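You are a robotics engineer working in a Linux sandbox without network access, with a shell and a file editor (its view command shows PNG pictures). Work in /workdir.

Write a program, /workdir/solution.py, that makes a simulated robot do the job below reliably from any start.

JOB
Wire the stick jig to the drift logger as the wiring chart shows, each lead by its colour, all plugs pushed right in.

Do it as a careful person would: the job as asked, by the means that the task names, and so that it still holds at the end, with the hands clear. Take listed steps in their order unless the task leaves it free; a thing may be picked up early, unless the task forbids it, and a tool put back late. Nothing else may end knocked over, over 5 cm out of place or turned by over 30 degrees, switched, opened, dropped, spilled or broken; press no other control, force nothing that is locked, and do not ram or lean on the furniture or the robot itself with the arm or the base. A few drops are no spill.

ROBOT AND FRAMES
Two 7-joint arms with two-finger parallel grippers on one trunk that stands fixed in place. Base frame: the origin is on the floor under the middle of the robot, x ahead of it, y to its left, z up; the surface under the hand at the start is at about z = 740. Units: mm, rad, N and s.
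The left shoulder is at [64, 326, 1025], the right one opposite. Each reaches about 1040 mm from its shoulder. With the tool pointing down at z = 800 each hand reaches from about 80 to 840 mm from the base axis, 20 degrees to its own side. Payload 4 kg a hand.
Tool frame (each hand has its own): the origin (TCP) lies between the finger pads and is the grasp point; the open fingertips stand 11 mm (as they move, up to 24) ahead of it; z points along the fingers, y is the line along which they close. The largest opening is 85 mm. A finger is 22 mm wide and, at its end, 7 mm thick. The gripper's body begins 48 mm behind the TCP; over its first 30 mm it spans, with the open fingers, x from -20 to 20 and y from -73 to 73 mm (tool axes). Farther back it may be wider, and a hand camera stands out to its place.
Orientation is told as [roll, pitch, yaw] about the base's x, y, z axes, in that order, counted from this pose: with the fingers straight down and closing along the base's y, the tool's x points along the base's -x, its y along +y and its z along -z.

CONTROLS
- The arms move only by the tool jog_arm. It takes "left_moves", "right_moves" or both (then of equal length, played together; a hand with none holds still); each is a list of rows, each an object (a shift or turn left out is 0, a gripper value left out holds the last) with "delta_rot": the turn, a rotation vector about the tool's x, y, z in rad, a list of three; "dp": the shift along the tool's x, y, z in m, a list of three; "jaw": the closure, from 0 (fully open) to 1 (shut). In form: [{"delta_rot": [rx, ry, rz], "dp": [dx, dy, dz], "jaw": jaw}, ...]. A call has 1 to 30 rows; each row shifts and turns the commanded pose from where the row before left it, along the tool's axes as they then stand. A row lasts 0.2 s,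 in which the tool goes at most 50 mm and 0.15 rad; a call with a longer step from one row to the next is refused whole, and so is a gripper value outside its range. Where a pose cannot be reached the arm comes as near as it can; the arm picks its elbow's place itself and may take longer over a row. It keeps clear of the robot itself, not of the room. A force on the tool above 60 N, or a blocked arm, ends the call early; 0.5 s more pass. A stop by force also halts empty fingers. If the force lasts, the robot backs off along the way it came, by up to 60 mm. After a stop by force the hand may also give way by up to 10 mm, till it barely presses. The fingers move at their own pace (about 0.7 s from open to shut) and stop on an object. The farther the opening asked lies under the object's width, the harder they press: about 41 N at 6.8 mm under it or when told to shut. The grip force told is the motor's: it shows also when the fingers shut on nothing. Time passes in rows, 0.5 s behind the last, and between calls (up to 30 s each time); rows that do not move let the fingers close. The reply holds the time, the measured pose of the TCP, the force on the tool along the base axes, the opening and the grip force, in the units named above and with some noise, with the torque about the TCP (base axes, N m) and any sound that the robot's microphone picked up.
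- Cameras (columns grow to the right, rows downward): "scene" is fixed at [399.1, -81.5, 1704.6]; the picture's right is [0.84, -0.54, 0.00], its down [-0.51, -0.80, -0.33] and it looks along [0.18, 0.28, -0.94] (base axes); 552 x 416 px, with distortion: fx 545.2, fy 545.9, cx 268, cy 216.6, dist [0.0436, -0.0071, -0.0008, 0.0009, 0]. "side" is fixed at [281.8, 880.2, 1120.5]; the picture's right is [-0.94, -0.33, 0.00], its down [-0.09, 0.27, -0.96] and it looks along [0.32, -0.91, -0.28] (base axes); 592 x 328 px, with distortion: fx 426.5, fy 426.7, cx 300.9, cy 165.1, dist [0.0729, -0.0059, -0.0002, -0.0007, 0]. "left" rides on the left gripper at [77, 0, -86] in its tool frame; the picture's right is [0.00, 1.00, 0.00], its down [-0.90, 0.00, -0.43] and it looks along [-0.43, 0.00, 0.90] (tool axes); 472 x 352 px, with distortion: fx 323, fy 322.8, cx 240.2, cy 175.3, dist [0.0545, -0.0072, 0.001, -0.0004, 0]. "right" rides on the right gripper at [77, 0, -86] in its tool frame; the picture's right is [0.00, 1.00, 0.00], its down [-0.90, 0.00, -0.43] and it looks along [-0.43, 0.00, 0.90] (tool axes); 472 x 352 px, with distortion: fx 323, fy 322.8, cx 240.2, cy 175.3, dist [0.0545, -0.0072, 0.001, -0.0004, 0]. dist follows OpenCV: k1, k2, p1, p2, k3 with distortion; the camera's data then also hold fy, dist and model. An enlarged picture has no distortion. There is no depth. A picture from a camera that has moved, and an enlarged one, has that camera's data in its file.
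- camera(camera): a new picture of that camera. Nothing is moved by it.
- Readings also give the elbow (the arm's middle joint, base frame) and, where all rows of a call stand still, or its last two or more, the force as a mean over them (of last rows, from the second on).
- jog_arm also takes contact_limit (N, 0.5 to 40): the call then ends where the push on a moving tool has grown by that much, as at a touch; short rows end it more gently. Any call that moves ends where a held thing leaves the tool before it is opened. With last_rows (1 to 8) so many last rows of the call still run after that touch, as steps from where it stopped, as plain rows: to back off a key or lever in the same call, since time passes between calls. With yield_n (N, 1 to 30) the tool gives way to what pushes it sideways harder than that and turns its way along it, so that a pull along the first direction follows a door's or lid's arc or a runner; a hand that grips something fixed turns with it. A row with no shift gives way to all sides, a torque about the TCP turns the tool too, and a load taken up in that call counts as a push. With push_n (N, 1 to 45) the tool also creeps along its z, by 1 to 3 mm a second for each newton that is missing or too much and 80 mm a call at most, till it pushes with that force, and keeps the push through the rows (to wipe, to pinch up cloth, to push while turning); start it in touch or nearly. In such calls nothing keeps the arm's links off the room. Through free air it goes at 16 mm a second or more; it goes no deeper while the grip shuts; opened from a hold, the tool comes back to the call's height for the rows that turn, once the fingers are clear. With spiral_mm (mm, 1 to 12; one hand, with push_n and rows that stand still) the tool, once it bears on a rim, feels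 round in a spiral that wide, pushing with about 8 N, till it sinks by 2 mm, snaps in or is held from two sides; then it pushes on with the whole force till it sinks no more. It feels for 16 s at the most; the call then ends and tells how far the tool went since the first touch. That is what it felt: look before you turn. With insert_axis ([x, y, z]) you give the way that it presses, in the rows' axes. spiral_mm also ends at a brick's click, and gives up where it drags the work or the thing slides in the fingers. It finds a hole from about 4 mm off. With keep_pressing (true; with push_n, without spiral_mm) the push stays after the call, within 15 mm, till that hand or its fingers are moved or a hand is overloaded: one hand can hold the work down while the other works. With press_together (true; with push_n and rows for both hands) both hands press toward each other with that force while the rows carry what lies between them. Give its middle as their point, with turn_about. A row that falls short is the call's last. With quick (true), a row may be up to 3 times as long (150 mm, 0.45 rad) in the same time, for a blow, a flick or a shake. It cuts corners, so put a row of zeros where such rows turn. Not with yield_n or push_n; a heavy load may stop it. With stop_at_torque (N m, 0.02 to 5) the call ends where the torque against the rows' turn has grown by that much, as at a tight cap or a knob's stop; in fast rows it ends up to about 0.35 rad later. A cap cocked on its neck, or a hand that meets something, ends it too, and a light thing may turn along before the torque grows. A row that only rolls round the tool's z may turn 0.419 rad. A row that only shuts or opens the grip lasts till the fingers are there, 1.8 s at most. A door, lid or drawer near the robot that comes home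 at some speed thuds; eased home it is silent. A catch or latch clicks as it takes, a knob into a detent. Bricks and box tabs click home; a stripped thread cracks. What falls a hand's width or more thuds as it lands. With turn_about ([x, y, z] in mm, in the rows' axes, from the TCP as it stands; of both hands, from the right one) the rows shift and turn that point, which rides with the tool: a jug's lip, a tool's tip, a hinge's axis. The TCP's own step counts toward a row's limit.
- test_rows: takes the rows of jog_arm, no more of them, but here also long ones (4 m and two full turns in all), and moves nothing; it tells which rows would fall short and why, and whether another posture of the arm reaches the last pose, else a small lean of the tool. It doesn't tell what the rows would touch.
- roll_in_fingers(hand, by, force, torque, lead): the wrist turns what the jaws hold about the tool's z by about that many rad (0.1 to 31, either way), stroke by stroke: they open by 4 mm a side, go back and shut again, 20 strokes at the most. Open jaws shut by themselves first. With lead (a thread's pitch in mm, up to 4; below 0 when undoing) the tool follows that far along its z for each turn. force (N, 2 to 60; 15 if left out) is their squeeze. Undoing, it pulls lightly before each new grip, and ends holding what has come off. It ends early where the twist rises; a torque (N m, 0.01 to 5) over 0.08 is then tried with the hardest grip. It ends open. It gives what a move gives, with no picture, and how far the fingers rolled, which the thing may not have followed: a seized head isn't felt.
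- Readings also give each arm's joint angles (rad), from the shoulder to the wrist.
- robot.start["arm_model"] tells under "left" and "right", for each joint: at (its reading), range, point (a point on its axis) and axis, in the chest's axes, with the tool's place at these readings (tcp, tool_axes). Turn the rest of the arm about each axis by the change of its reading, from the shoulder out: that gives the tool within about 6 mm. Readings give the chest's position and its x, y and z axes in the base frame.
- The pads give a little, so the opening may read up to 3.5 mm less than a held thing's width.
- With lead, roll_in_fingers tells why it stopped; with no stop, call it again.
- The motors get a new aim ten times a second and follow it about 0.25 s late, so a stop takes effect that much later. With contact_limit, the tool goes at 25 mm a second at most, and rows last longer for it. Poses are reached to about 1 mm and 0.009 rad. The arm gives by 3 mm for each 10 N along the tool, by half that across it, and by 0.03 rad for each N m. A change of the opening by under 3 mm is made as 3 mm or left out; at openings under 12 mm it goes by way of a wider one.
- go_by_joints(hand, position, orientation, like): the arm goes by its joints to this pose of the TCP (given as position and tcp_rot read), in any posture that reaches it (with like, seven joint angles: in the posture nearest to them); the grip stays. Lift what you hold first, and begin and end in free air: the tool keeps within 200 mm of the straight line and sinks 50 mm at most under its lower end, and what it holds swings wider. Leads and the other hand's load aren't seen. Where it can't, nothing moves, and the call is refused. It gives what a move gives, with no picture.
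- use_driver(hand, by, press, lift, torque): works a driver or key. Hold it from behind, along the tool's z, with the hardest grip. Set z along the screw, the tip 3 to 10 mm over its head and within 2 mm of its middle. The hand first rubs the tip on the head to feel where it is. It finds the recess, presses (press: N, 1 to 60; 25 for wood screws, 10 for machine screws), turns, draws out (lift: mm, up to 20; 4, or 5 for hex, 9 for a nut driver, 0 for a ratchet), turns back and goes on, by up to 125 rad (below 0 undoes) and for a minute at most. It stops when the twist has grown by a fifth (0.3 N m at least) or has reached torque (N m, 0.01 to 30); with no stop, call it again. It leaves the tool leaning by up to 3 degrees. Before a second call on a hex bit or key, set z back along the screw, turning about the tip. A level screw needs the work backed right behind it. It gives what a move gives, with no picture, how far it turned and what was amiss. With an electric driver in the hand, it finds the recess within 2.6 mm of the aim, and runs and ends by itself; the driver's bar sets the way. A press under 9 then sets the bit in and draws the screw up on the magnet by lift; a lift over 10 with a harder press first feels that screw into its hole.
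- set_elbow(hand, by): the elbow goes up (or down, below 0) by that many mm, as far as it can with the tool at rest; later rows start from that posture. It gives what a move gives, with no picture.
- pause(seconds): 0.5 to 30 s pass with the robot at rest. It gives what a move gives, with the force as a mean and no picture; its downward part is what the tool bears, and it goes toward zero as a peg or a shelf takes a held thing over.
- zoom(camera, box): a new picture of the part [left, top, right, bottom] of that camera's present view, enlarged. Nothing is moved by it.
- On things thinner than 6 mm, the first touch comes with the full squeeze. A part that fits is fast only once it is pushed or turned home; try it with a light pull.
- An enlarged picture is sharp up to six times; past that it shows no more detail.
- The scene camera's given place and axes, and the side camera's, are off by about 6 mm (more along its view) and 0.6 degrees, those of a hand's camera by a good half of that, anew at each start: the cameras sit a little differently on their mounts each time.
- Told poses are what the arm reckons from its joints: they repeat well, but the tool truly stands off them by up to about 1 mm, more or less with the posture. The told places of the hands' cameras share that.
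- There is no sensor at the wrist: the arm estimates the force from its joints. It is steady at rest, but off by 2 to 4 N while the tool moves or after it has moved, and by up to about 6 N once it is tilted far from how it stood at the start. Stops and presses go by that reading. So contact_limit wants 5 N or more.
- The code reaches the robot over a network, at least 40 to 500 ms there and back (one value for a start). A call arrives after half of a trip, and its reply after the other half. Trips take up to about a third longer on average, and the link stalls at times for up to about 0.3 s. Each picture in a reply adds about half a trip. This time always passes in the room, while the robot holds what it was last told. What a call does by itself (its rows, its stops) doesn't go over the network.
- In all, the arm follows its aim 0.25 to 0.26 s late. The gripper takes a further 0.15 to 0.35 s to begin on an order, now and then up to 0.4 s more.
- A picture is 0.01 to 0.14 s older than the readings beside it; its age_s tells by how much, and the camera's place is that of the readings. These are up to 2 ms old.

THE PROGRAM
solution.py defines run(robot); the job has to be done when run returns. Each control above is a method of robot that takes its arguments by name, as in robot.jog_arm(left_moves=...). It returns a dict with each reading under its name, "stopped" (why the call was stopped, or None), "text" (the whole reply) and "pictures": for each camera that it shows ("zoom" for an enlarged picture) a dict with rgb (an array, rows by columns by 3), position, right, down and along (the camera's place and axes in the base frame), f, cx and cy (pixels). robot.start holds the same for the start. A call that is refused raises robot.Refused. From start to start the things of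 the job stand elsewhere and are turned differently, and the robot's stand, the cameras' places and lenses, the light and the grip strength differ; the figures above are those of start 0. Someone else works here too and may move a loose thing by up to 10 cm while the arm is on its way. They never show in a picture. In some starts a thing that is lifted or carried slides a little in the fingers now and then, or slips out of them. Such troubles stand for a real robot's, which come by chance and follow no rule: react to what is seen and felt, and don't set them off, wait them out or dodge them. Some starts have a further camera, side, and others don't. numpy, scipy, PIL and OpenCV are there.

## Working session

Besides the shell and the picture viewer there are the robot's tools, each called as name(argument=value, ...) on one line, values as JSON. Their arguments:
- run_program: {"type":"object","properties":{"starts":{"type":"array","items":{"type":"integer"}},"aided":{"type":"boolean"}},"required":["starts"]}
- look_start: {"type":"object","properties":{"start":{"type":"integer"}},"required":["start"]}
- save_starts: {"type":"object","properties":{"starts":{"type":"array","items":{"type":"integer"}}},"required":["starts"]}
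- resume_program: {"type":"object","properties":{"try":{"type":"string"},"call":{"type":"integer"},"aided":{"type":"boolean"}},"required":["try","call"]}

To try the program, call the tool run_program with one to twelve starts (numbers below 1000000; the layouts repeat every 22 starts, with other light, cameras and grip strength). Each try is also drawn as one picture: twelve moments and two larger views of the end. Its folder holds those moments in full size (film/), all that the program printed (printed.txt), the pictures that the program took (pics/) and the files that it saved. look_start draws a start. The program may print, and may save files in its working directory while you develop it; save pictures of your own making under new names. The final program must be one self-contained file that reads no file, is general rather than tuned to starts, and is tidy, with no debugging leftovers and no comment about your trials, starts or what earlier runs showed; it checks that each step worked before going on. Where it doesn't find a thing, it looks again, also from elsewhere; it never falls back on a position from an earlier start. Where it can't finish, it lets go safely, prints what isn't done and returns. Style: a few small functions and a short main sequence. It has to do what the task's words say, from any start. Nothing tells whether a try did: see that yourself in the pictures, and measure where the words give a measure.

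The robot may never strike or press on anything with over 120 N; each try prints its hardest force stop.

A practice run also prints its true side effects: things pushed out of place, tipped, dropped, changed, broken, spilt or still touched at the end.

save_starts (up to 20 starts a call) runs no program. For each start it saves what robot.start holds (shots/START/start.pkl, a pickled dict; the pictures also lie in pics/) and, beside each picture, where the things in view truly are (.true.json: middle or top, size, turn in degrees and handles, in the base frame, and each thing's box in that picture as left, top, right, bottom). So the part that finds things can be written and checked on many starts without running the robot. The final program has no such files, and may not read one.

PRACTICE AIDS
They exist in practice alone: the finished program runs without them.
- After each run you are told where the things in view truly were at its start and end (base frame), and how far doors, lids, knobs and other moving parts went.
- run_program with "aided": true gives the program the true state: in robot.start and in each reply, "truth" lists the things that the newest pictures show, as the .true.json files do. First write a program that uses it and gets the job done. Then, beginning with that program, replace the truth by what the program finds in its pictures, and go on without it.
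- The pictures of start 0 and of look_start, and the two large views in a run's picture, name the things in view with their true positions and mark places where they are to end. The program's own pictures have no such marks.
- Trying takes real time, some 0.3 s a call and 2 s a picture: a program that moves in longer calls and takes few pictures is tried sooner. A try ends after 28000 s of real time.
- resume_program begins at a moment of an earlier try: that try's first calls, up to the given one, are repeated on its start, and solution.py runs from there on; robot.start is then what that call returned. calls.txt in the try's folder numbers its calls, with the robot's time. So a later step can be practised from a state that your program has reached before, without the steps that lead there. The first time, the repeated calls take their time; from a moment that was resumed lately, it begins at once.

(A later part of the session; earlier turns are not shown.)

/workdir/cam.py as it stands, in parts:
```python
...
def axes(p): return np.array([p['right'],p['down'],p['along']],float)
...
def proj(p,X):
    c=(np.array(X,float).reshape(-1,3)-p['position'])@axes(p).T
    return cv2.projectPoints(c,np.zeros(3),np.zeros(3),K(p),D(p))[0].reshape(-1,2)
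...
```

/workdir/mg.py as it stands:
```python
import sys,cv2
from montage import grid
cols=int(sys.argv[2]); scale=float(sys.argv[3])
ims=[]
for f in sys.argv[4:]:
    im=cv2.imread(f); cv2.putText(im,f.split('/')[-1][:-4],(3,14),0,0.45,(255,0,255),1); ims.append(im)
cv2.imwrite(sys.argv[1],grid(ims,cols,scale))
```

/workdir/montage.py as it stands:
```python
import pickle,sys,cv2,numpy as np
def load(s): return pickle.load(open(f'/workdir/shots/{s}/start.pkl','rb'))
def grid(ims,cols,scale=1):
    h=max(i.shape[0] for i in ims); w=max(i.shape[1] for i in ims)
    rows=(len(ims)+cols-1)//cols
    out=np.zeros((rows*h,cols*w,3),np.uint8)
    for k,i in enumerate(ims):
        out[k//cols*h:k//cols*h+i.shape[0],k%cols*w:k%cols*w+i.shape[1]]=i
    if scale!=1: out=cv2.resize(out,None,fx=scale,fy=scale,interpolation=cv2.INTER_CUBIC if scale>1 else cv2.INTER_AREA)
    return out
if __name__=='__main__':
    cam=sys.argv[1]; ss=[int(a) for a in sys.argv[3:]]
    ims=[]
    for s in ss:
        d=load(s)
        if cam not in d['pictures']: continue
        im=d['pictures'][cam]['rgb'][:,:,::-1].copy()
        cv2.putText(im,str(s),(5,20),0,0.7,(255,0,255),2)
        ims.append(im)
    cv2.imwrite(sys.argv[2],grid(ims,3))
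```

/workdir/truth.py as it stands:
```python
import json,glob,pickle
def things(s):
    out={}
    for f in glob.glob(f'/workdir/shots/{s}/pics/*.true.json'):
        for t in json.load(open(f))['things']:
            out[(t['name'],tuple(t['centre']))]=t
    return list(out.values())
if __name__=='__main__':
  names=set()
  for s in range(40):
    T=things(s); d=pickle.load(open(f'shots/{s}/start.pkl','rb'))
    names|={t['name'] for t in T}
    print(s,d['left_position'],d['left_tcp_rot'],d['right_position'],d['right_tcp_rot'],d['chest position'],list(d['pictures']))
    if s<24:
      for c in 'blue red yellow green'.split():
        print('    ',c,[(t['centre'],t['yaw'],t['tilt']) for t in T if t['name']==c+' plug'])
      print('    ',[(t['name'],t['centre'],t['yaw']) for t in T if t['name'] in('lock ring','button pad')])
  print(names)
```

View /workdir/tmp/a.png

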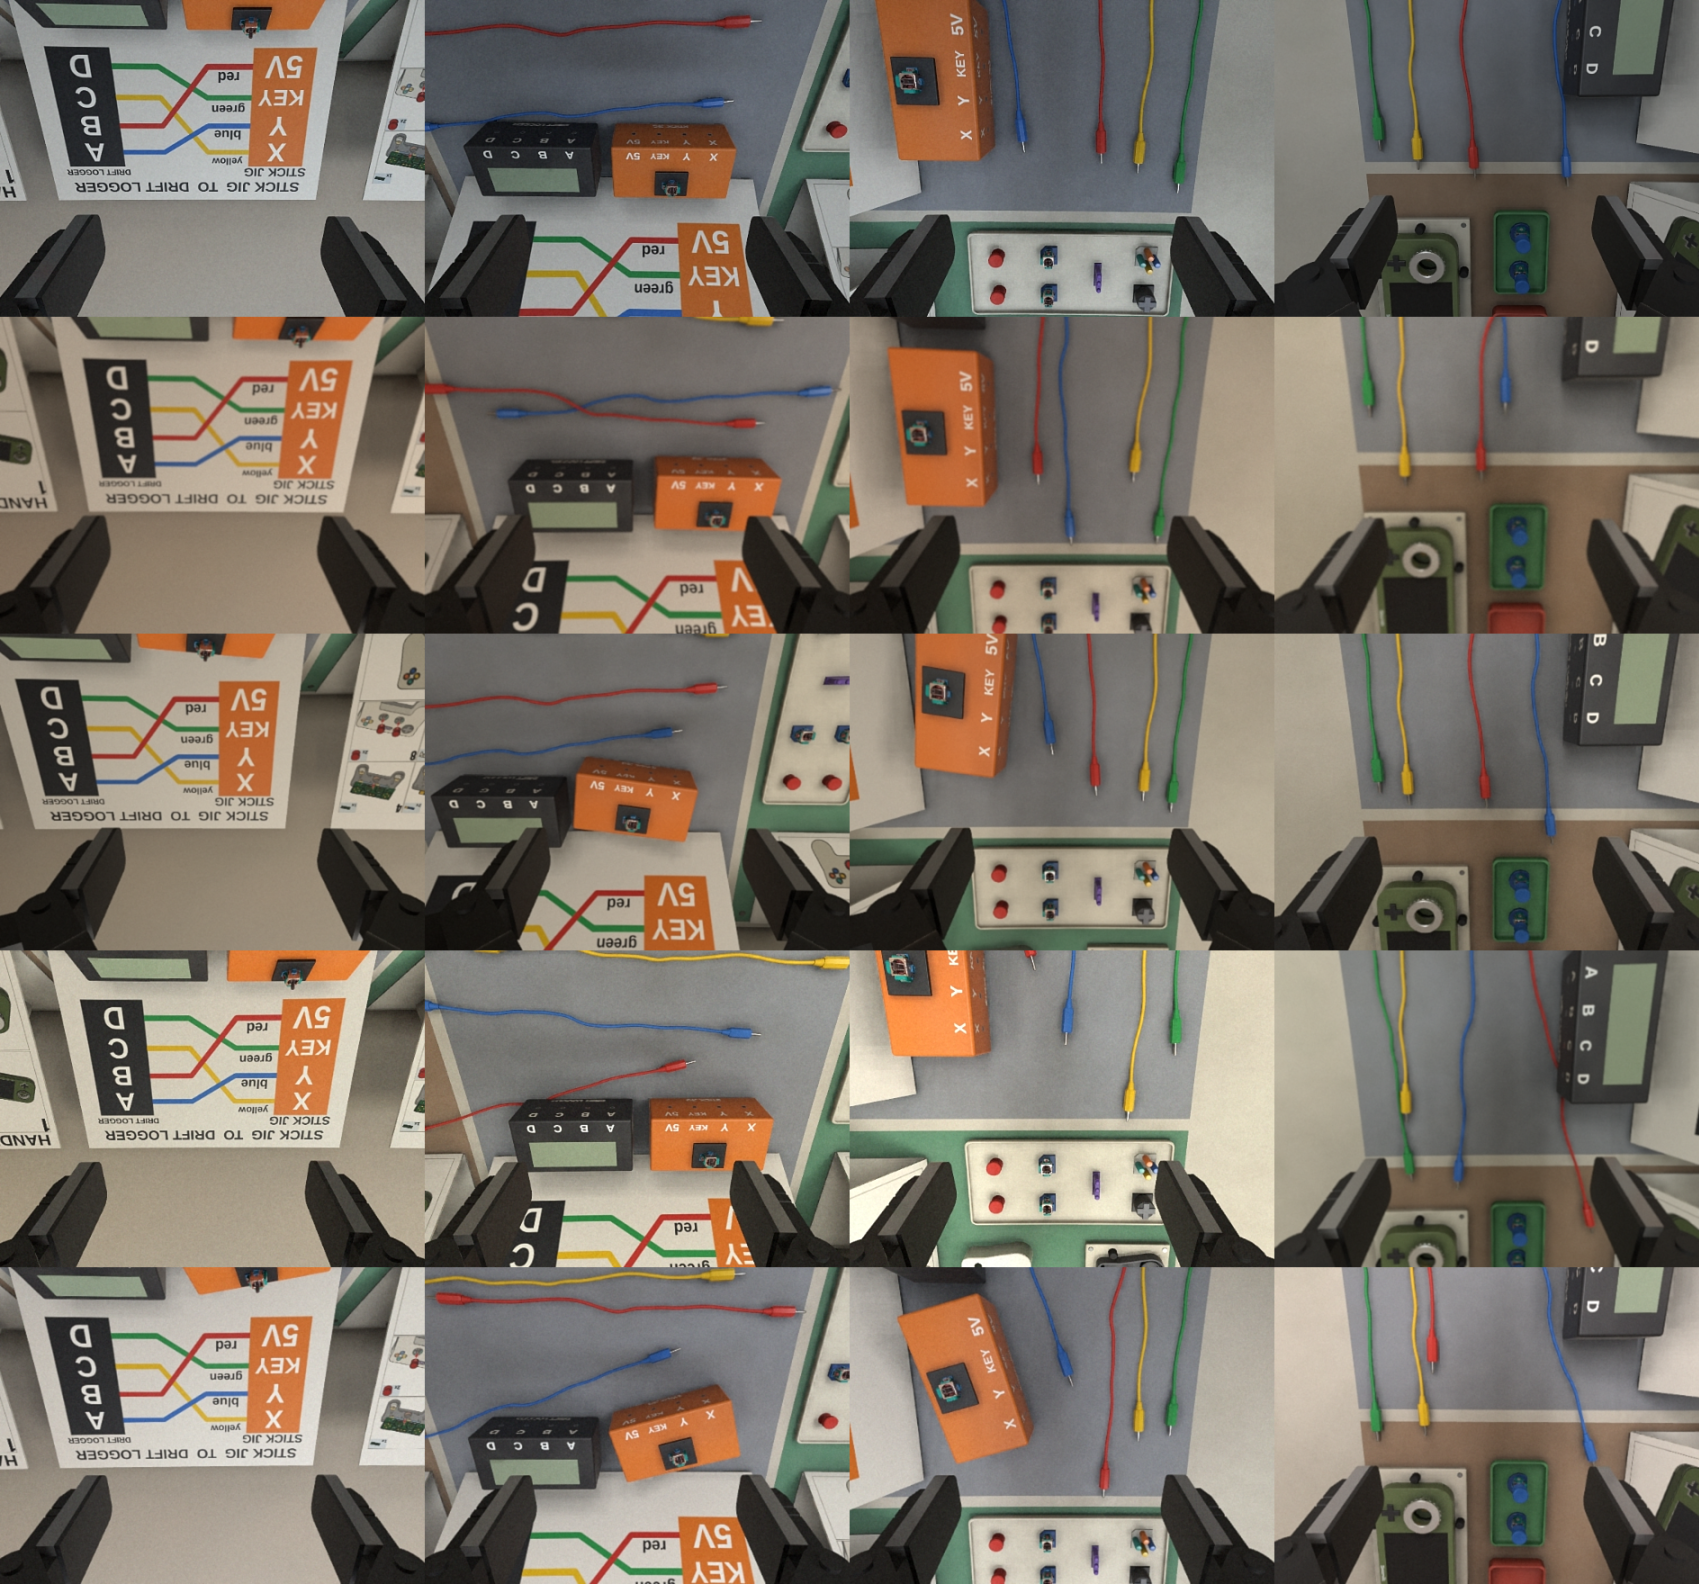

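```bash
cd /workdir && cat > t6.py <<'E'
from cam import *
from montage import load
from truth import things
import pickle
np.set_printoptions(precision=2,suppress=True,linewidth=150)
out={c:[] for c in 'red yellow green blue'.split()}
for s in range(40):
    d=load(s); T=things(s)
    for h in('left','right'):
        p=d['pictures'][h]; hsv=cv2.cvtColor(p['rgb'].astype(np.float32)/255,cv2.COLOR_RGB2HSV)
        for t in T:
            c=t['name'].split()[0]
            if t['name'].endswith(' plug'):
                u,v=proj(p,t['centre'])[0].astype(int)
                if 10<u<460 and 10<v<230:
                    w=hsv[v-7:v+8,u-9:u+10].reshape(-1,3); w=w[np.argsort(-w[:,1]*w[:,2])[:25]]
                    w[:,0]=(w[:,0]+60)%360-60
                    out[c].append(np.median(w,0))
for c in out: print(c,len(out[c]),np.percentile(out[c],[0,5,50,95,100],axis=0).T.round(2).tolist())
# other surfaces
for s in (2,4,5,7,17,20):
    L=pickle.load(open(f'runs/008_start{s}/log.pkl','rb'))
    P=[r['pictures'][k['camera']] for n,k,r in L if n=='camera']
    y0=[t for t in L[2][2].get('truth',[]) if 0]
    print(s,[(t['name'],t['centre'],t['yaw']) for n,k,r in L[9:13] if n=='camera' for t in r['truth'] if t['name'] in('stick jig','drift logger')][:2])
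    o=[]
    for i,(u,v) in ((4,(250,215)),(4,(80,140)),(4,(236,250)),(7,(236,30)),(7,(290,215)),(7,(440,20)),(0,(236,100))):
        hsv=cv2.cvtColor(P[i]['rgb'].astype(np.float32)/255,cv2.COLOR_RGB2HSV); o.append(np.median(hsv[v-3:v+4,u-3:u+4].reshape(-1,3),0))
    print(' '.join('%3d/%.2f/%.2f'%tuple(a) for a in o))
E
python3 t6.py
```

```text
red 79 [[0.0, 2.11, 3.82, 5.69, 6.62], [0.52, 0.55, 0.63, 0.73, 0.83], [0.4, 0.61, 0.77, 0.91, 0.94]]
yellow 85 [[37.41, 40.71, 43.15, 46.86, 47.8], [0.6, 0.64, 0.71, 0.81, 0.87], [0.53, 0.71, 0.86, 0.97, 1.0]]
green 83 [[114.29, 123.06, 128.47, 134.24, 140.32], [0.39, 0.41, 0.52, 0.57, 0.65], [0.32, 0.43, 0.54, 0.66, 0.7]]
blue 59 [[213.6, 214.47, 216.57, 217.92, 218.46], [0.5, 0.53, 0.61, 0.67, 0.69], [0.47, 0.53, 0.64, 0.75, 0.81]]
2 [('stick jig', [711.0, 64.0, 785.0], -92.0)]
  0/0.01/0.52  22/0.68/0.85  41/0.23/0.33  19/0.08/0.52 217/0.36/0.38  19/0.14/0.27  37/0.16/0.62
4 [('stick jig', [738.0, 118.0, 785.0], -90.0)]
213/0.13/0.43  22/0.68/0.69 153/0.29/0.32 213/0.10/0.38  29/0.30/0.31 179/0.02/0.19  75/0.04/0.58
5 [('stick jig', [734.0, 173.0, 785.0], -91.0), ('stick jig', [734.0, 173.0, 785.0], -91.0)]
 23/0.06/0.34 161/0.42/0.43  32/0.13/0.42  13/0.12/0.43 115/0.38/0.29  37/0.16/0.47  36/0.22/0.61
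7 [('stick jig', [718.0, 68.0, 785.0], -98.0)]
 37/0.16/0.59  22/0.74/0.80  39/0.18/0.65  29/0.02/0.47  29/0.37/0.38  29/0.06/0.24  39/0.20/0.58
17 [('stick jig', [738.0, 168.0, 785.0], -90.0)]
 43/0.16/0.82  59/0.03/0.54  43/0.16/0.89 149/0.01/0.44  59/0.04/0.33  46/0.11/0.47  44/0.17/0.68
20 [('stick jig', [710.0, 123.0, 785.0], -74.0), ('stick jig', [710.0, 123.0, 785.0], -74.0)]
240/0.04/0.50 228/0.05/0.45 228/0.04/0.50 284/0.02/0.56 111/0.32/0.31  27/0.10/0.41  43/0.11/0.69
```

```bash
cd /workdir && ls runs/007_start0/pics/*.png runs/005_start0/pics/*.png runs/004_start0/pics/*.png | tr '\n' ' '; python3 mg.py tmp/a.png 3 1 $(ls runs/007_start0/pics/*zoom*.png | head -2) $(ls runs/004_start0/pics/*_left.png runs/004_start0/pics/*zoom*.png | sed -n 2,5p)
```

```text
runs/004_start0/pics/000_left.png runs/004_start0/pics/000_right.png runs/004_start0/pics/000_scene.png runs/004_start0/pics/000_side.png runs/004_start0/pics/008_left.png runs/004_start0/pics/011_left.png runs/004_start0/pics/012_zoom.png runs/004_start0/pics/014_zoom.png runs/004_start0/pics/016_scene.png runs/004_start0/pics/017_left.png runs/004_start0/pics/019_zoom.png runs/004_start0/pics/020_zoom.png runs/004_start0/pics/023_zoom.png runs/004_start0/pics/024_zoom.png runs/004_start0/pics/027_zoom.png runs/004_start0/pics/028_zoom.png runs/004_start0/pics/032_left.png runs/004_start0/pics/033_scene.png runs/004_start0/pics/034_zoom.png runs/005_start0/pics/000_left.png runs/005_start0/pics/000_right.png runs/005_start0/pics/000_scene.png runs/005_start0/pics/000_side.png runs/005_start0/pics/007_right.png runs/005_start0/pics/016_zoom.png runs/005_start0/pics/017_zoom.png runs/005_start0/pics/044_zoom.png runs/005_start0/pics/046_scene.png runs/005_start0/pics/050_left.png runs/005_start0/pics/051_zoom.png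 runs/005_start0/pics/060_zoom.png runs/005_start0/pics/061_zoom.png runs/005_start0/pics/088_zoom.png runs/005_start0/pics/090_scene.png runs/005_start0/pics/095_left.png runs/005_start0/pics/096_zoom.png runs/005_start0/pics/098_scene.png runs/007_start0/pics/000_left.png runs/007_start0/pics/000_right.png runs/007_start0/pics/000_scene.png runs/007_start0/pics/000_side.png runs/007_start0/pics/015_zoom.png runs/007_start0/pics/027_zoom.png runs/007_start0/pics/032_zoom.png runs/007_start0/pics/037_zoom.png runs/007_start0/pics/042_zoom.png runs/007_start0/pics/047_zoom.png runs/007_start0/pics/049_scene.png runs/007_start0/pics/055_zoom.png runs/007_start0/pics/069_zoom.png runs/007_start0/pics/081_zoom.png runs/007_start0/pics/085_zoom.png runs/007_start0/pics/090_zoom.png runs/007_start0/pics/095_zoom.png runs/007_start0/pics/099_zoom.png runs/007_start0/pics/102_scene.png runs/007_start0/pics/108_zoom.png 
```

View /workdir/tmp/a.png

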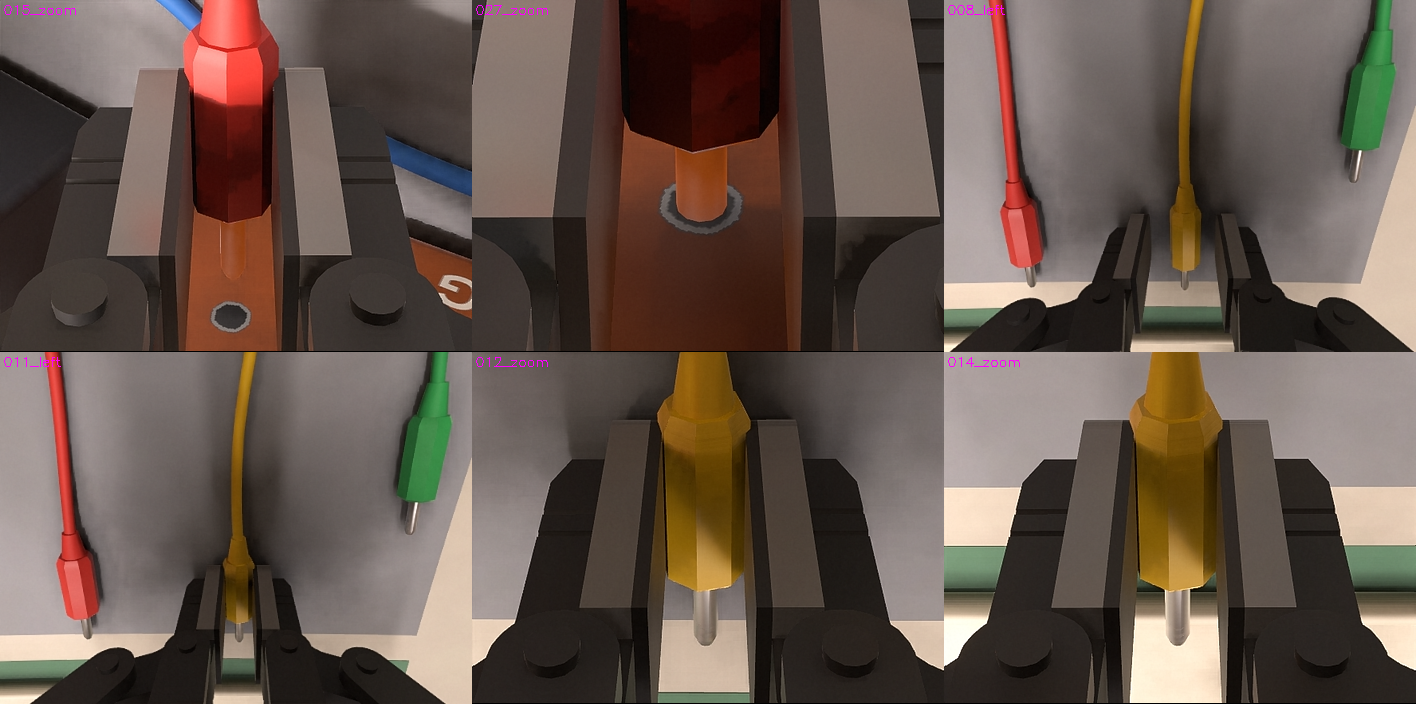

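```bash
cd /workdir && mkdir -p src && cat > src/a_head.py <<'E'
"""Wires the stick jig to the drift logger as the wiring chart shows.

For each plug one hand takes it and pushes it in while the other holds the loose box down.
Units are mm, rad and N. A pose is a 4 x 4 matrix in the base frame. The frame of a plug lies in
the middle of its body's front, that of a box amid its row of sockets; x points the way a plug goes in.
"""
import itertools

import cv2
import numpy as np
from scipy.ndimage import map_coordinates
from scipy.spatial.transform import Rotation

TABLE = 740.0
PLUG_RADIUS, PLUG_BODY, PIN = 6.0, 26.0, 12.0
BOX_DEPTH, BOX_WIDTH, BOX_HEIGHT = 76.0, 144.0, 66.0
SOCKET_HEIGHT, SOCKET_PITCH = 34.5, 31.0
BOX_TOP = BOX_HEIGHT - SOCKET_HEIGHT
LEADS = ("red", "yellow", "green", "blue")
HUES = {"red": (2, 10, 0.40), "yellow": (46, 13, 0.45), "green": (126, 22, 0.28),
        "blue": (217, 22, 0.36), "orange": (22, 9, 0.48)}          # hue, its tolerance, least saturation
UP = np.array([0.0, 0.0, 1.0])


class Setback(Exception):
    """A step did not work out."""


# ---------------------------------------------------------------- geometry

def frame(x=0.0, y=0.0, z=0.0, roll=0.0, pitch=0.0, yaw=0.0):
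    pose = np.eye(4)
    pose[:3, :3] = Rotation.from_euler("xyz", [roll, pitch, yaw]).as_matrix()
    pose[:3, 3] = x, y, z
    return pose


DOWN = frame(pitch=np.pi)


def place(pose, points):
    return np.asarray(points, float) @ pose[:3, :3].T + pose[:3, 3]


def local(pose, points):
    return (np.asarray(points, float) - pose[:3, 3]) @ pose[:3, :3]


def heading(pose):
    return np.arctan2(pose[1, 0], pose[0, 0])


def gap(first, second):
    """Distance and angle between two poses."""
    step = np.linalg.inv(first) @ second
    return np.linalg.norm(step[:3, 3]), Rotation.from_matrix(step[:3, :3]).magnitude()


def lattice(*axes):
    return np.stack(np.meshgrid(*axes, indexing="ij"), -1).reshape(-1, len(axes)).astype(float)


def spread(points, spots, height):
    """The points of a level thing as they lie at each spot (x, y, heading)."""
    x, y, turn = spots.T[:, :, None]
    u, v, w = points.reshape(-1, 3).T
    cos, sin = np.cos(turn), np.sin(turn)
    moved = np.stack(np.broadcast_arrays(x + cos * u - sin * v, y + sin * u + cos * v, height + w), -1)
    return moved.reshape(len(spots), *points.shape)

E
cat > src/b_vision.py <<'E'

# ---------------------------------------------------------------- seeing

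class View:
    """A picture and the camera that took it; shift corrects the camera's place, in its own axes."""

    def __init__(self, picture, shift=(0.0, 0.0, 0.0)):
        self.axes = np.array([picture[key] for key in ("right", "down", "along")], float)
        self.eye = np.array(picture["position"], float) + np.array(shift) @ self.axes
        self.lens = picture["f"], picture.get("fy", picture["f"]), picture["cx"], picture["cy"]
        self.dist = picture.get("dist", (0.0,) * 5)
        self.rgb = cv2.GaussianBlur(np.asarray(picture["rgb"], np.float32) / 255, (0, 0), 0.7)
        self.hue, self.saturation, self.value = cv2.split(cv2.cvtColor(self.rgb, cv2.COLOR_RGB2HSV))
        self.light = np.log(self.rgb.mean(2) + 0.06)

    def colour(self, name):
        """How surely each pixel has that colour, from 0 to 1."""
        hue, tolerance, least = HUES[name]
        off = abs((self.hue - hue + 180) % 360 - 180)
        return (np.clip((tolerance - off) / 4 + 0.5, 0, 1) * np.clip((self.saturation - least) / 0.2 + 0.5, 0, 1)
                * (self.value > 0.1))

    def pixels(self, points):
        x, y, depth = np.moveaxis((points - self.eye) @ self.axes.T, -1, 0)
        x, y = x / np.maximum(depth, 1), y / np.maximum(depth, 1)
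        r2 = np.minimum(x * x + y * y, 2)
        k1, k2, p1, p2 = self.dist[:4]
        swell = 1 + k1 * r2 + k2 * r2 * r2 + 2 * (p1 * y + p2 * x)
        fx, fy, cx, cy = self.lens
        return np.array([cy + fy * (y * swell + p1 * r2), cx + fx * (x * swell + p2 * r2)])

    def sample(self, image, points):
        """The image's values where the points show, NaN outside the picture."""
        return map_coordinates(image, self.pixels(points), order=1, cval=np.nan)

    def contrast(self, image, pairs):
        """Mean step of the image from the outer to the inner point of the pairs (..., n, 2, 3)."""
        values = self.sample(image, pairs)
        return np.nan_to_num(np.clip(values[..., 0] - values[..., 1], -1, 1)).mean(-1)


def edge(start, end, outward, count):
    """Pairs of points that straddle a straight edge."""
    return np.linspace(start, end, count)[:, None] + np.outer([-1, 1], outward)


def climb(score, guess, steps, margins):
    """Refines a guess on ever finer grids; score(guesses, margin) rates many guesses at once."""
    moves = lattice(*[np.arange(-2, 3) if step else [0] for step in steps]) * steps
    for margin in margins:
        for scale in (0.6, 0.2):
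            guesses = guess + moves * margin * scale
            scores = score(guesses, margin)
            guess = guesses[scores.argmax()]
    return guess, scores.max()


def best_of(score, guesses, margin):
    scores = np.concatenate([score(part, margin) for part in np.array_split(guesses, len(guesses) // 4000 + 1)])
    order = np.argsort(-scores)
    return guesses[order], scores[order]


def camera_shift(view, tool, opening):
    """How far the hand's camera sits from its told place, from the outline of the open pads."""
    def score(shifts, margin):
        half = np.concatenate([edge((9.5, 1.5, 10), (9.5, 6, 10), np.array([0.7, 0, 0.7]) * margin, 5),
                               edge((6, 0, 11), (-6, 0, 11), (0, -margin, 0), 8),
                               edge((-11, 0, 5), (-11, 0, -18), np.array([-0.7, -0.7, 0]) * margin, 12),
                               edge((11, 8, 6), (11, 8, 1), np.array([0.7, 0.7, 0]) * margin, 3)]) + (0, opening / 2, 0)
        pairs = place(tool, np.concatenate([half, half * (1, -1, 1)]))
        return -view.contrast(shade, pairs - (shifts @ view.axes)[:, None, None])

    shade = view.rgb.mean(2) ** 2
    shade = np.minimum(shade / np.median(shade), 1)
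    guess = best_of(score, lattice(*[np.arange(-12, 12.1, 1.5)] * 3), 2.0)[0][0]
    shift, quality = climb(score, guess, (1, 1, 1), (2.0, 1.0, 0.5))
    return shift, quality


def plug_outline(eye, margin):
    """Edge pairs of a plug's body, boot and the start of its cable, as seen from eye (plug frame)."""
    girth = PLUG_RADIUS * np.hypot(1, eye[1] / eye[2])
    front = PLUG_RADIUS * (-0.9 if eye[0] > 0 else 0.9)
    half = np.concatenate([edge((-3, girth, 0), (-23, girth, 0), (0, margin, 0), 6),
                           edge((0, 1, front), (0, 3, front), (margin, 0, 0), 3)])
    tail = np.array([[(x, max(radius - margin, 0), 0), (x, radius * girth / PLUG_RADIUS + margin, 0)]
                     for x, radius in ((-30, 4.0), (-34, 3.2), (-39, 2.0), (-44, 2.0))])
    half = np.concatenate([half, tail])
    return np.concatenate([half, half * (1, -1, 1)])


def fit_plug(view, image, guess, height, margins=(3.0, 1.5, 0.8)):
    eye = local(frame(guess[0], guess[1], height, yaw=guess[2]), view.eye)
    spot, quality = climb(lambda spots, margin: view.contrast(image, spread(plug_outline(eye, margin), spots, height)),
                          guess, (1, 1, 0.05), margins)
    return frame(spot[0], spot[1], height, yaw=spot[2]), quality


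def find_plugs(view, colour):
    """Poses of the plugs of that colour, taken as lying on the table."""
    image, height = view.colour(colour), TABLE + PLUG_RADIUS
    points = lattice(np.arange(200, 820, 3), view.eye[1] + np.arange(-420, 420, 3), [height])
    thick = np.min([view.sample(image, points + step) for step in 3.5 * np.array([[1, 0, 0], [-1, 0, 0], [0, 1, 0], [0, -1, 0]])], 0)
    points = points[thick > 0.4]
    if not len(points):
        return []
    turns = np.radians(np.arange(0, 360, 15))
    spots = np.concatenate([points * (1, 1, 0) + (13 * np.cos(turn), 13 * np.sin(turn), turn) for turn in turns])
    spots, scores = best_of(lambda part, margin: view.contrast(image, spread(plug_outline(UP, margin), part, height)), spots, 3.5)
    spots, found = spots[scores > 0.5], []
    while len(spots):
        plug, quality = fit_plug(view, image, spots[0], height)
        found.append((plug, quality))
        middles = spots[:, :2] - 13 * np.c_[np.cos(spots[:, 2]), np.sin(spots[:, 2])]
        spots = spots[np.linalg.norm(middles - middles[0], axis=1) > 16]
    return found


def rectangle(near, far, half, heights, margin):
    """Edge pairs of a level rectangle; heights are those of its near, far, left and right side."""
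    return np.concatenate([edge((near, -0.85 * half, heights[0]), (near, 0.85 * half, heights[0]), (-margin, 0, 0), 8),
                           edge((far, -0.85 * half, heights[1]), (far, 0.85 * half, heights[1]), (margin, 0, 0), 8),
                           edge((near + 5, half, heights[2]), (far - 5, half, heights[2]), (0, margin, 0), 5),
                           edge((near + 5, -half, heights[3]), (far - 5, -half, heights[3]), (0, -margin, 0), 5)])


def jig_outline(eye, margin):
    """The orange box's silhouette as seen from eye (box frame), and the dark plate on its top."""
    seen = eye[0] < 0, eye[0] > BOX_DEPTH, eye[1] > BOX_WIDTH / 2, eye[1] < -BOX_WIDTH / 2
    body = rectangle(0, BOX_DEPTH, BOX_WIDTH / 2, np.where(seen, -SOCKET_HEIGHT, BOX_TOP), margin)
    return np.concatenate([body, rectangle(31, 67, 18, [BOX_TOP + 1] * 4, margin)[::2, ::-1]])


def logger_outline(eye, margin):
    """The pale display on the black box's top."""
    return rectangle(30, 68, 50, [BOX_TOP] * 4, margin)


def find_box(view, name, near=None):
    """Pose of the jig or the logger, or None."""
    image, outline = (view.colour("orange"), jig_outline) if name == "jig" else (view.light, logger_outline)
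    height = TABLE + SOCKET_HEIGHT

    def score(spots, margin):
        return view.contrast(image, spread(outline(eye, margin), spots, height))

    eye = np.array([0.0, 0.0, 1.0])
    spots = lattice(np.arange(540, 780, 6), view.eye[1] + np.arange(-330, 330, 6), np.radians(np.arange(-42, 43, 7)))
    middles = spread(np.array([[49.0, 34, BOX_TOP], [49, -34, BOX_TOP]]), spots, height)
    marks = image if name == "jig" else ((abs(view.hue - 100) < 45) & (view.saturation > 0.08)).astype(np.float32)
    spots = spots[(view.sample(marks, middles) > 0.5).all(1)]
    if not len(spots):
        return None, 0
    spot = best_of(score, spots, 5.0)[0][0]
    eye = local(frame(spot[0], spot[1], height, yaw=spot[2]), view.eye)
    spot, quality = climb(score, spot, (1, 1, 0.015), (8.0, 4.0, 2.0))
    spot, _ = climb(score, spot, (1, 1, 0.015), (1.0,))
    return frame(spot[0], spot[1], height, yaw=spot[2]), quality

E
cat > dev.py <<'E'
import pickle,glob,numpy as np,cv2
np.set_printoptions(precision=2,suppress=True,linewidth=170)
exec(''.join(open(f).read() for f in sorted(glob.glob('/workdir/src/[a-y]_*.py'))),globals())
from montage import grid,load
def toolof(r,h): return frame(*r[h+'_position'],*r[h+'_tcp_rot'])@DOWN
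def walk(run):
    L=pickle.load(open(glob.glob(f'/workdir/runs/{run}/log.pkl')[0],'rb')); last=None
    for i,(n,k,r) in enumerate(L):
        if 'left_position' in r: last=r
        yield i,n,k,r,last
def draw(v,pts,im=None,c=(255,0,255),sc=1):
    im=cv2.resize((v.rgb[:,:,::-1]*255).astype(np.uint8),None,fx=sc,fy=sc) if im is None else im
    for q in v.pixels(np.reshape(pts,(-1,3))).T:
        if abs(q).max()<5000: cv2.circle(im,(int((q[1]+.5)*sc),int((q[0]+.5)*sc)),1,c,-1)
    return im
E
cat > t7.py <<'E'
from dev import *
import time
for s in (2,4,5,7,17,20):
    P=[(k['camera'],r['pictures'][k['camera']],last,r['truth']) for i,n,k,r,last in walk(f'008_start{s}') if n=='camera']
    sh={}
    for h,p,last,T in P[:2]:
        sh[h],q=camera_shift(View(p),toolof(last,h),last[h+'_opening']); print(s,h,sh[h],round(q,2),end=' | ')
    print()
    for j,(h,p,last,T) in enumerate(P):
        if j<3: continue
        v=View(p,sh[h]); t0=time.time(); o=[]
        for c in LEADS:
            for pl,q in find_plugs(v,c):
                C=place(pl,(-12.5,0,0)); tt=[t for t in T if t['name']==c+' plug']
                t=min(tt,key=lambda t:np.linalg.norm(C-t['centre'])) if tt else None
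                if t and np.linalg.norm(C-t['centre'])<15:
                    e=-local(pl,t['centre'])+(-12.5,0,0); o.append('%s %.2f(%.1f %.1f %.0f)'%(c[0],q,e[0],e[1],(np.degrees(heading(pl))-t['yaw'])%180-90))
                else: o.append('!%s %.2f'%(c[0],q))
        for b in('jig','logger'):
            B,q=find_box(v,b)
            if B is not None and q>.3: o.append('%s %.2f %s %.1f'%(b[0].upper(),q,place(B,(38,0,0))[:2].round(1),np.degrees(heading(B))))
        print('  ',j,' '.join(o),'%.1fs'%(time.time()-t0))
E
python3 t7.py
```

```text
2 left [ 3.4 -1.5  3.6] 0.66 | 2 right [2.  0.8 6.9] 0.67 | 
   3 r 0.88(-3.6 -1.0 0) !r 0.28 !r 0.27 y 0.91(-4.8 -0.4 0) b 0.81(-4.1 -0.7 0) J 0.70 [714.8  61.6] -1.5 L 0.53 [ 738.8 -103.5] 0.2 0.2s
   4 r 0.89(-1.6 -2.1 0) !r 0.33 !r 0.29 y 0.82(-2.7 -1.6 1) g 0.80(-3.1 -2.6 1) g 0.35(11.5 3.4 -8) b 0.86(-1.9 -2.1 0) J 0.59 [714.6  63.9] -1.4 0.2s
   5 r 0.97(-1.6 -0.9 -0) y 0.96(-2.7 -0.0 0) g 0.91(-3.0 -1.5 1) b 0.97(-1.8 -0.6 -1) 0.1s
   6 r 0.97(-2.3 -1.4 0) y 0.94(-3.6 -1.1 2) !y 0.40 b 0.95(-2.3 -0.8 1) J 0.35 [714.4  63. ] -1.8 0.1s
   7 r 0.79(-1.8 -1.0 -1) r 0.44(-12.3 -1.0 -1) y 0.67(-1.4 -0.4 -1) g 0.83(-2.7 -0.4 1) !g 0.42 !g 0.42 !g 0.47 !g 0.41 !g 0.29 b 0.61(-3.0 -1.1 -1) !b 0.38 !b 0.39 0.2s
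   8 r 0.96(-2.3 -0.6 0) y 0.89(-1.9 -0.6 -1) g 0.97(-2.7 -0.1 1) !g 0.43 !g 0.44 !g 0.30 b 0.79(-3.5 -0.7 2) 0.1s
   9 r 0.95(-2.4 -0.4 -2) !g 0.48 b 0.85(-3.0 -0.6 -0) !b 0.49 0.1s
4 left [ 1.5 -1.5  7.3] 0.68 | 4 right [-1.4  4.3 -5.1] 0.67 | 
   3 r 0.86(-2.5 -1.0 0) !r 0.31 b 0.61(-1.8 -1.8 -1) !b 0.37 b 0.33(-13.8 -1.0 1) J 0.58 [742.  117.2] -0.5 L 0.59 [737.4 -50.7] 0.0 0.1s
   4 r 0.83(-2.7 -0.2 -0) !r 0.20 !r 0.17 y 0.82(-2.1 -0.2 1) g 0.76(-2.6 -1.2 1) b 0.72(-2.1 -0.3 -0) J 0.52 [739.8 115.7] -0.3 0.1s
   5 r 0.94(-3.7 0.4 -1) !r 0.22 y 0.97(-3.0 0.2 1) g 0.96(-3.4 -0.6 1) 0.1s
   6 r 0.95(-2.7 -0.2 0) y 0.54(-1.8 0.2 -1) b 0.93(-2.0 -0.3 -0) 0.1s
   7 r 0.87(-1.8 0.3 -1) !r 0.30 !r 0.35 y 0.88(-1.8 0.5 0) g 0.89(-1.4 0.6 0) !g 0.42 !g 0.31 !g 0.35 !g 0.24 !g 0.33 !g 0.32 !g 0.34 b 0.81(-2.6 1.2 0) !b 0.31 !b 0.29 !b 0.34 b 0.45(-10.4 1.4 1) 0.2s
   8 r 0.97(-1.8 0.2 0) y 0.97(-1.5 -0.5 0) g 0.98(-1.0 -0.6 1) !g 0.37 !g 0.29 !g 0.33 0.1s
   9 r 0.94(-1.6 -0.9 -2) r 0.43(-13.6 -1.5 -3) !g 0.36 !g 0.27 !g 0.43 !g 0.24 !g 0.25 b 0.96(-2.4 -0.5 -0) 0.1s
5 left [1.9 3.3 2.1] 0.71 | 5 right [ 1.8  1.  -2.9] 0.5 | 
   3 r 0.79(-4.2 1.0 -1) r 0.66(-2.6 -2.5 -0) r 0.41(-13.3 -2.8 -2) b 0.69(-1.6 -2.6 -1) b 0.60(-5.7 1.0 -3) J 0.57 [735.8 172.2] -1.7 L 0.55 [735.4  -2.8] -0.2 0.1s
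   4 r 0.74(-4.9 -0.9 0) !r 0.30 !r 0.32 y 0.71(-4.7 -0.8 1) g 0.71(-5.9 -2.3 0) b 0.61(-7.1 -0.8 -2) J 0.84 [737.  169.7] -1.5 0.1s
   5 r 0.95(-4.7 -0.2 -1) !r 0.46 y 0.94(-4.2 0.6 1) b 0.81(-6.3 -0.3 -3) 0.1s
   6 !r 0.34 g 0.95(-4.5 -0.9 1) b 0.80(-5.0 0.3 -1) L 0.31 [600.6 329.6] -8.6 0.1s
   7 r 0.79(-3.1 -0.4 -1) !r 0.31 !r 0.29 y 0.56(-2.3 -0.4 1) y 0.39(-9.6 -0.4 -0) g 0.82(-3.5 -0.3 -0) !g 0.42 !g 0.44 !g 0.42 !g 0.43 !g 0.43 !g 0.18 b 0.80(-3.1 -0.0 -1) !b 0.38 !b 0.29 0.2s
   8 r 0.96(-2.8 -0.6 -0) y 0.72(-1.9 -2.0 -3) !g 0.35 !g 0.33 !g 0.37 !g 0.33 !g 0.30 !g 0.31 !b 0.20 !b 0.18 !b 0.35 0.2s
   9 y 0.63(-3.2 0.2 -1) y 0.42(-15.0 0.1 -2) !g 0.43 !g 0.43 b 0.93(-3.4 -0.1 -1) 0.1s
7 left [-2.5  4.8 -6.3] 0.71 | 7 right [1.5 1.9 4.7] 0.66 | 
   3 r 0.87(-3.0 -1.2 -0) !r 0.26 r 0.37(-13.5 -1.3 -1) !r 0.21 b 0.75(-3.8 -0.4 -0) J 0.75 [721.2  65.5] -8.5 L 0.49 [ 737.6 -103.1] -0.3 0.1s
   4 r 0.83(-2.2 -1.6 1) !r 0.31 !r 0.28 !r 0.34 y 0.78(-1.8 -0.9 0) y 0.42(-10.7 -0.9 2) g 0.79(-2.4 -1.6 0) b 0.85(-3.1 -1.1 -0) J 0.71 [720.4  66.2] -8.4 0.1s
   5 r 0.96(-3.2 -0.9 -1) y 0.96(-2.4 0.1 0) !y 0.16 g 0.92(-2.9 -0.4 0) b 0.84(-3.9 0.0 1) 0.1s
   6 r 0.77(-2.6 -1.8 1) y 0.90(-1.7 -0.9 1) y 0.48(-10.9 -1.0 2) g 0.87(-2.6 -1.3 2) b 0.91(-3.3 -1.0 -0) J 0.41 [720.9  66.1] -8.9 0.1s
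   7 r 0.82(-2.6 1.4 0) y 0.76(-2.6 1.8 -1) g 0.85(-2.4 2.0 0) !g 0.34 !g 0.41 !g 0.38 !g 0.36 !g 0.30 !g 0.31 !g 0.31 b 0.67(-4.1 1.7 -0) !b 0.37 !b 0.36 L 0.44 [738.8 -98.3] -0.2 0.2s
   8 r 0.97(-3.9 1.4 1) !r 0.40 y 0.93(-3.3 1.4 0) g 0.96(-2.6 1.4 0) !g 0.35 !g 0.34 !g 0.46 0.1s
   9 r 0.90(-2.5 1.9 -0) !r 0.40 !g 0.35 !g 0.45 !g 0.40 !g 0.47 b 0.88(-3.7 1.8 -1) !b 0.30 0.1s
17 left [ 4.4 -1.6 -2.3] 0.74 | 17 right [ 0.7  0.6 -1.7] 0.56 | 
   3 r 0.80(-3.0 3.2 -1) r 0.42(-12.0 3.0 -2) y 0.75(-5.4 3.8 1) b 0.82(-4.9 3.2 0) J 0.62 [737.6 167.7] 0.3 L 0.59 [735.6  -1.1] 0.3 0.1s
   4 !r 0.29 !r 0.29 y 0.79(-5.5 -0.5 1) g 0.86(-4.9 -0.5 2) b 0.89(-4.8 -1.0 0) 0.2s
   5 !r 0.29 y 0.94(-3.4 0.0 1) g 0.57(-2.4 -0.6 -0) 0.1s
   6 r 0.64(-2.8 -0.4 1) y 0.89(-5.6 -0.5 2) g 0.93(-4.2 -0.9 1) b 0.95(-3.9 -0.5 0) 0.1s
   7 r 0.80(-2.3 -1.3 1) r 0.44(-11.6 -1.4 1) y 0.80(0.3 -1.1 -0) !y 0.35 g 0.75(-1.3 -1.8 0) !g 0.35 !g 0.30 !g 0.31 b 0.67(-1.9 -1.6 -1) !b 0.33 L 0.51 [735.   -1.3] 0.2 0.2s
   8 y 0.92(-0.9 -0.5 0) g 0.88(-2.8 -1.0 0) !g 0.26 b 0.33(-8.8 -2.0 -1) 0.1s
   9 g 0.98(-1.6 -0.9 1) !g 0.47 !g 0.36 !g 0.43 !g 0.28 !g 0.29 b 0.87(-1.8 -1.0 -1) !b 0.31 !b 0.19 0.1s
20 left [ 2.3 -0.5 -1.2] 0.73 | 20 right [ 3.7  3.5 -1.4] 0.63 | 
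   3 r 0.80(-3.3 -1.8 0) r 0.87(-1.5 2.0 -0) !r 0.18 y 0.85(-3.5 -2.2 0) b 0.85(-2.8 -2.1 -0) J 0.67 [714.1 122.2] 16.1 L 0.50 [739.4 -51.5] 0.0 0.2s
   4 r 0.79(-1.0 -1.6 1) !r 0.28 !r 0.20 y 0.82(-1.8 -2.2 1) !y 0.36 g 0.83(-2.1 -2.6 1) g 0.41(-12.0 -2.3 3) b 0.86(-1.1 -2.4 0) J 0.70 [712.1 124.9] 17.4 0.2s
   5 y 0.95(-1.8 -0.8 1) g 0.96(-1.6 -1.3 1) b 0.74(-0.9 -1.2 -0) 0.1s
   6 y 0.95(-2.6 -1.6 1) g 0.89(-2.8 -1.7 2) g 0.42(-14.3 -1.6 4) b 0.96(-1.6 -1.5 0) 0.1s
   7 r 0.84(-1.7 1.3 -1) !r 0.31 !r 0.35 y 0.77(-1.3 0.7 -1) g 0.80(-3.0 1.5 0) g 0.38(-12.5 1.6 1) !g 0.34 !g 0.35 !g 0.31 !g 0.34 !g 0.27 b 0.70(-2.6 -0.5 -1) !b 0.38 !b 0.28 0.2s
   8 r 0.62(-1.0 0.8 -0) y 0.94(-1.3 0.2 -0) g 0.96(-2.5 1.2 1) !g 0.42 !g 0.31 !g 0.37 !g 0.29 !b 0.45 !b 0.24 !b 0.51 0.1s
   9 !g 0.36 !g 0.30 !g 0.31 !g 0.37 !g 0.38 !g 0.25 b 0.86(-2.3 0.0 -1) !b 0.40 0.1s
```

```bash
cd /workdir && cat > t8.py <<'E'
from dev import *
ims=[]
def rect(v,pose,x0,x1,y0,y1,z,res):
    g=lattice(np.arange(x0,x1,res),np.arange(y0,y1,res),[z]); sh=(len(np.arange(x0,x1,res)),-1)
    return (np.nan_to_num(np.stack([v.sample(v.rgb[...,c],place(pose,g)).reshape(sh) for c in(2,1,0)],-1))*255).astype(np.uint8).copy()
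def mark(im,pts,x0,y0,res):
    for p in pts.reshape(-1,3): cv2.circle(im,(int((p[1]-y0)/res),int((p[0]-x0)/res)),1,(255,0,255),-1)
A=[];B=[];C=[]
for s in (2,4,5,20):
    P=[(k['camera'],r['pictures'][k['camera']],last,r['truth']) for i,n,k,r,last in walk(f'008_start{s}') if n=='camera']
    h,p,last,T=P[0]; sh,q=camera_shift(View(p),toolof(last,h),last[h+'_opening'])
    v=View(P[5][1],sh)
    for c in('yellow','red'):
      for pl,q in find_plugs(v,c)[:1]:
        im=rect(v,pl,-55,20,-15,15,0,.2); 
        for x in(0,-26,-37): cv2.line(im,(0,int((x+55)/.2)),(30,int((x+55)/.2)),(255,255,255),1)
        mark(im,plug_outline(local(pl,v.eye),0)[:,0]*[1,1,0],-55,-15,.2); A.append(im)
    v=View(P[3][1],sh)
    for b,o in(('jig',jig_outline),('logger',logger_outline)):
        Bx,q=find_box(v,b); im=rect(v,Bx,-30,90,-85,85,BOX_TOP,.56); mark(im,o(np.array([1,0,1]),0)[:,0],-30,-85,.56)
        mark(im,rectangle(0,76,72,[0]*4,0)[:,0],-30,-85,.56); B.append(im)
a=grid(A,8);b=grid(B,4)
cv2.imwrite('tmp/a.png',np.vstack([cv2.copyMakeBorder(a,0,0,0,b.shape[1]-a.shape[1],0),b]))
E
python3 t8.py
```

```text
(no output)
```

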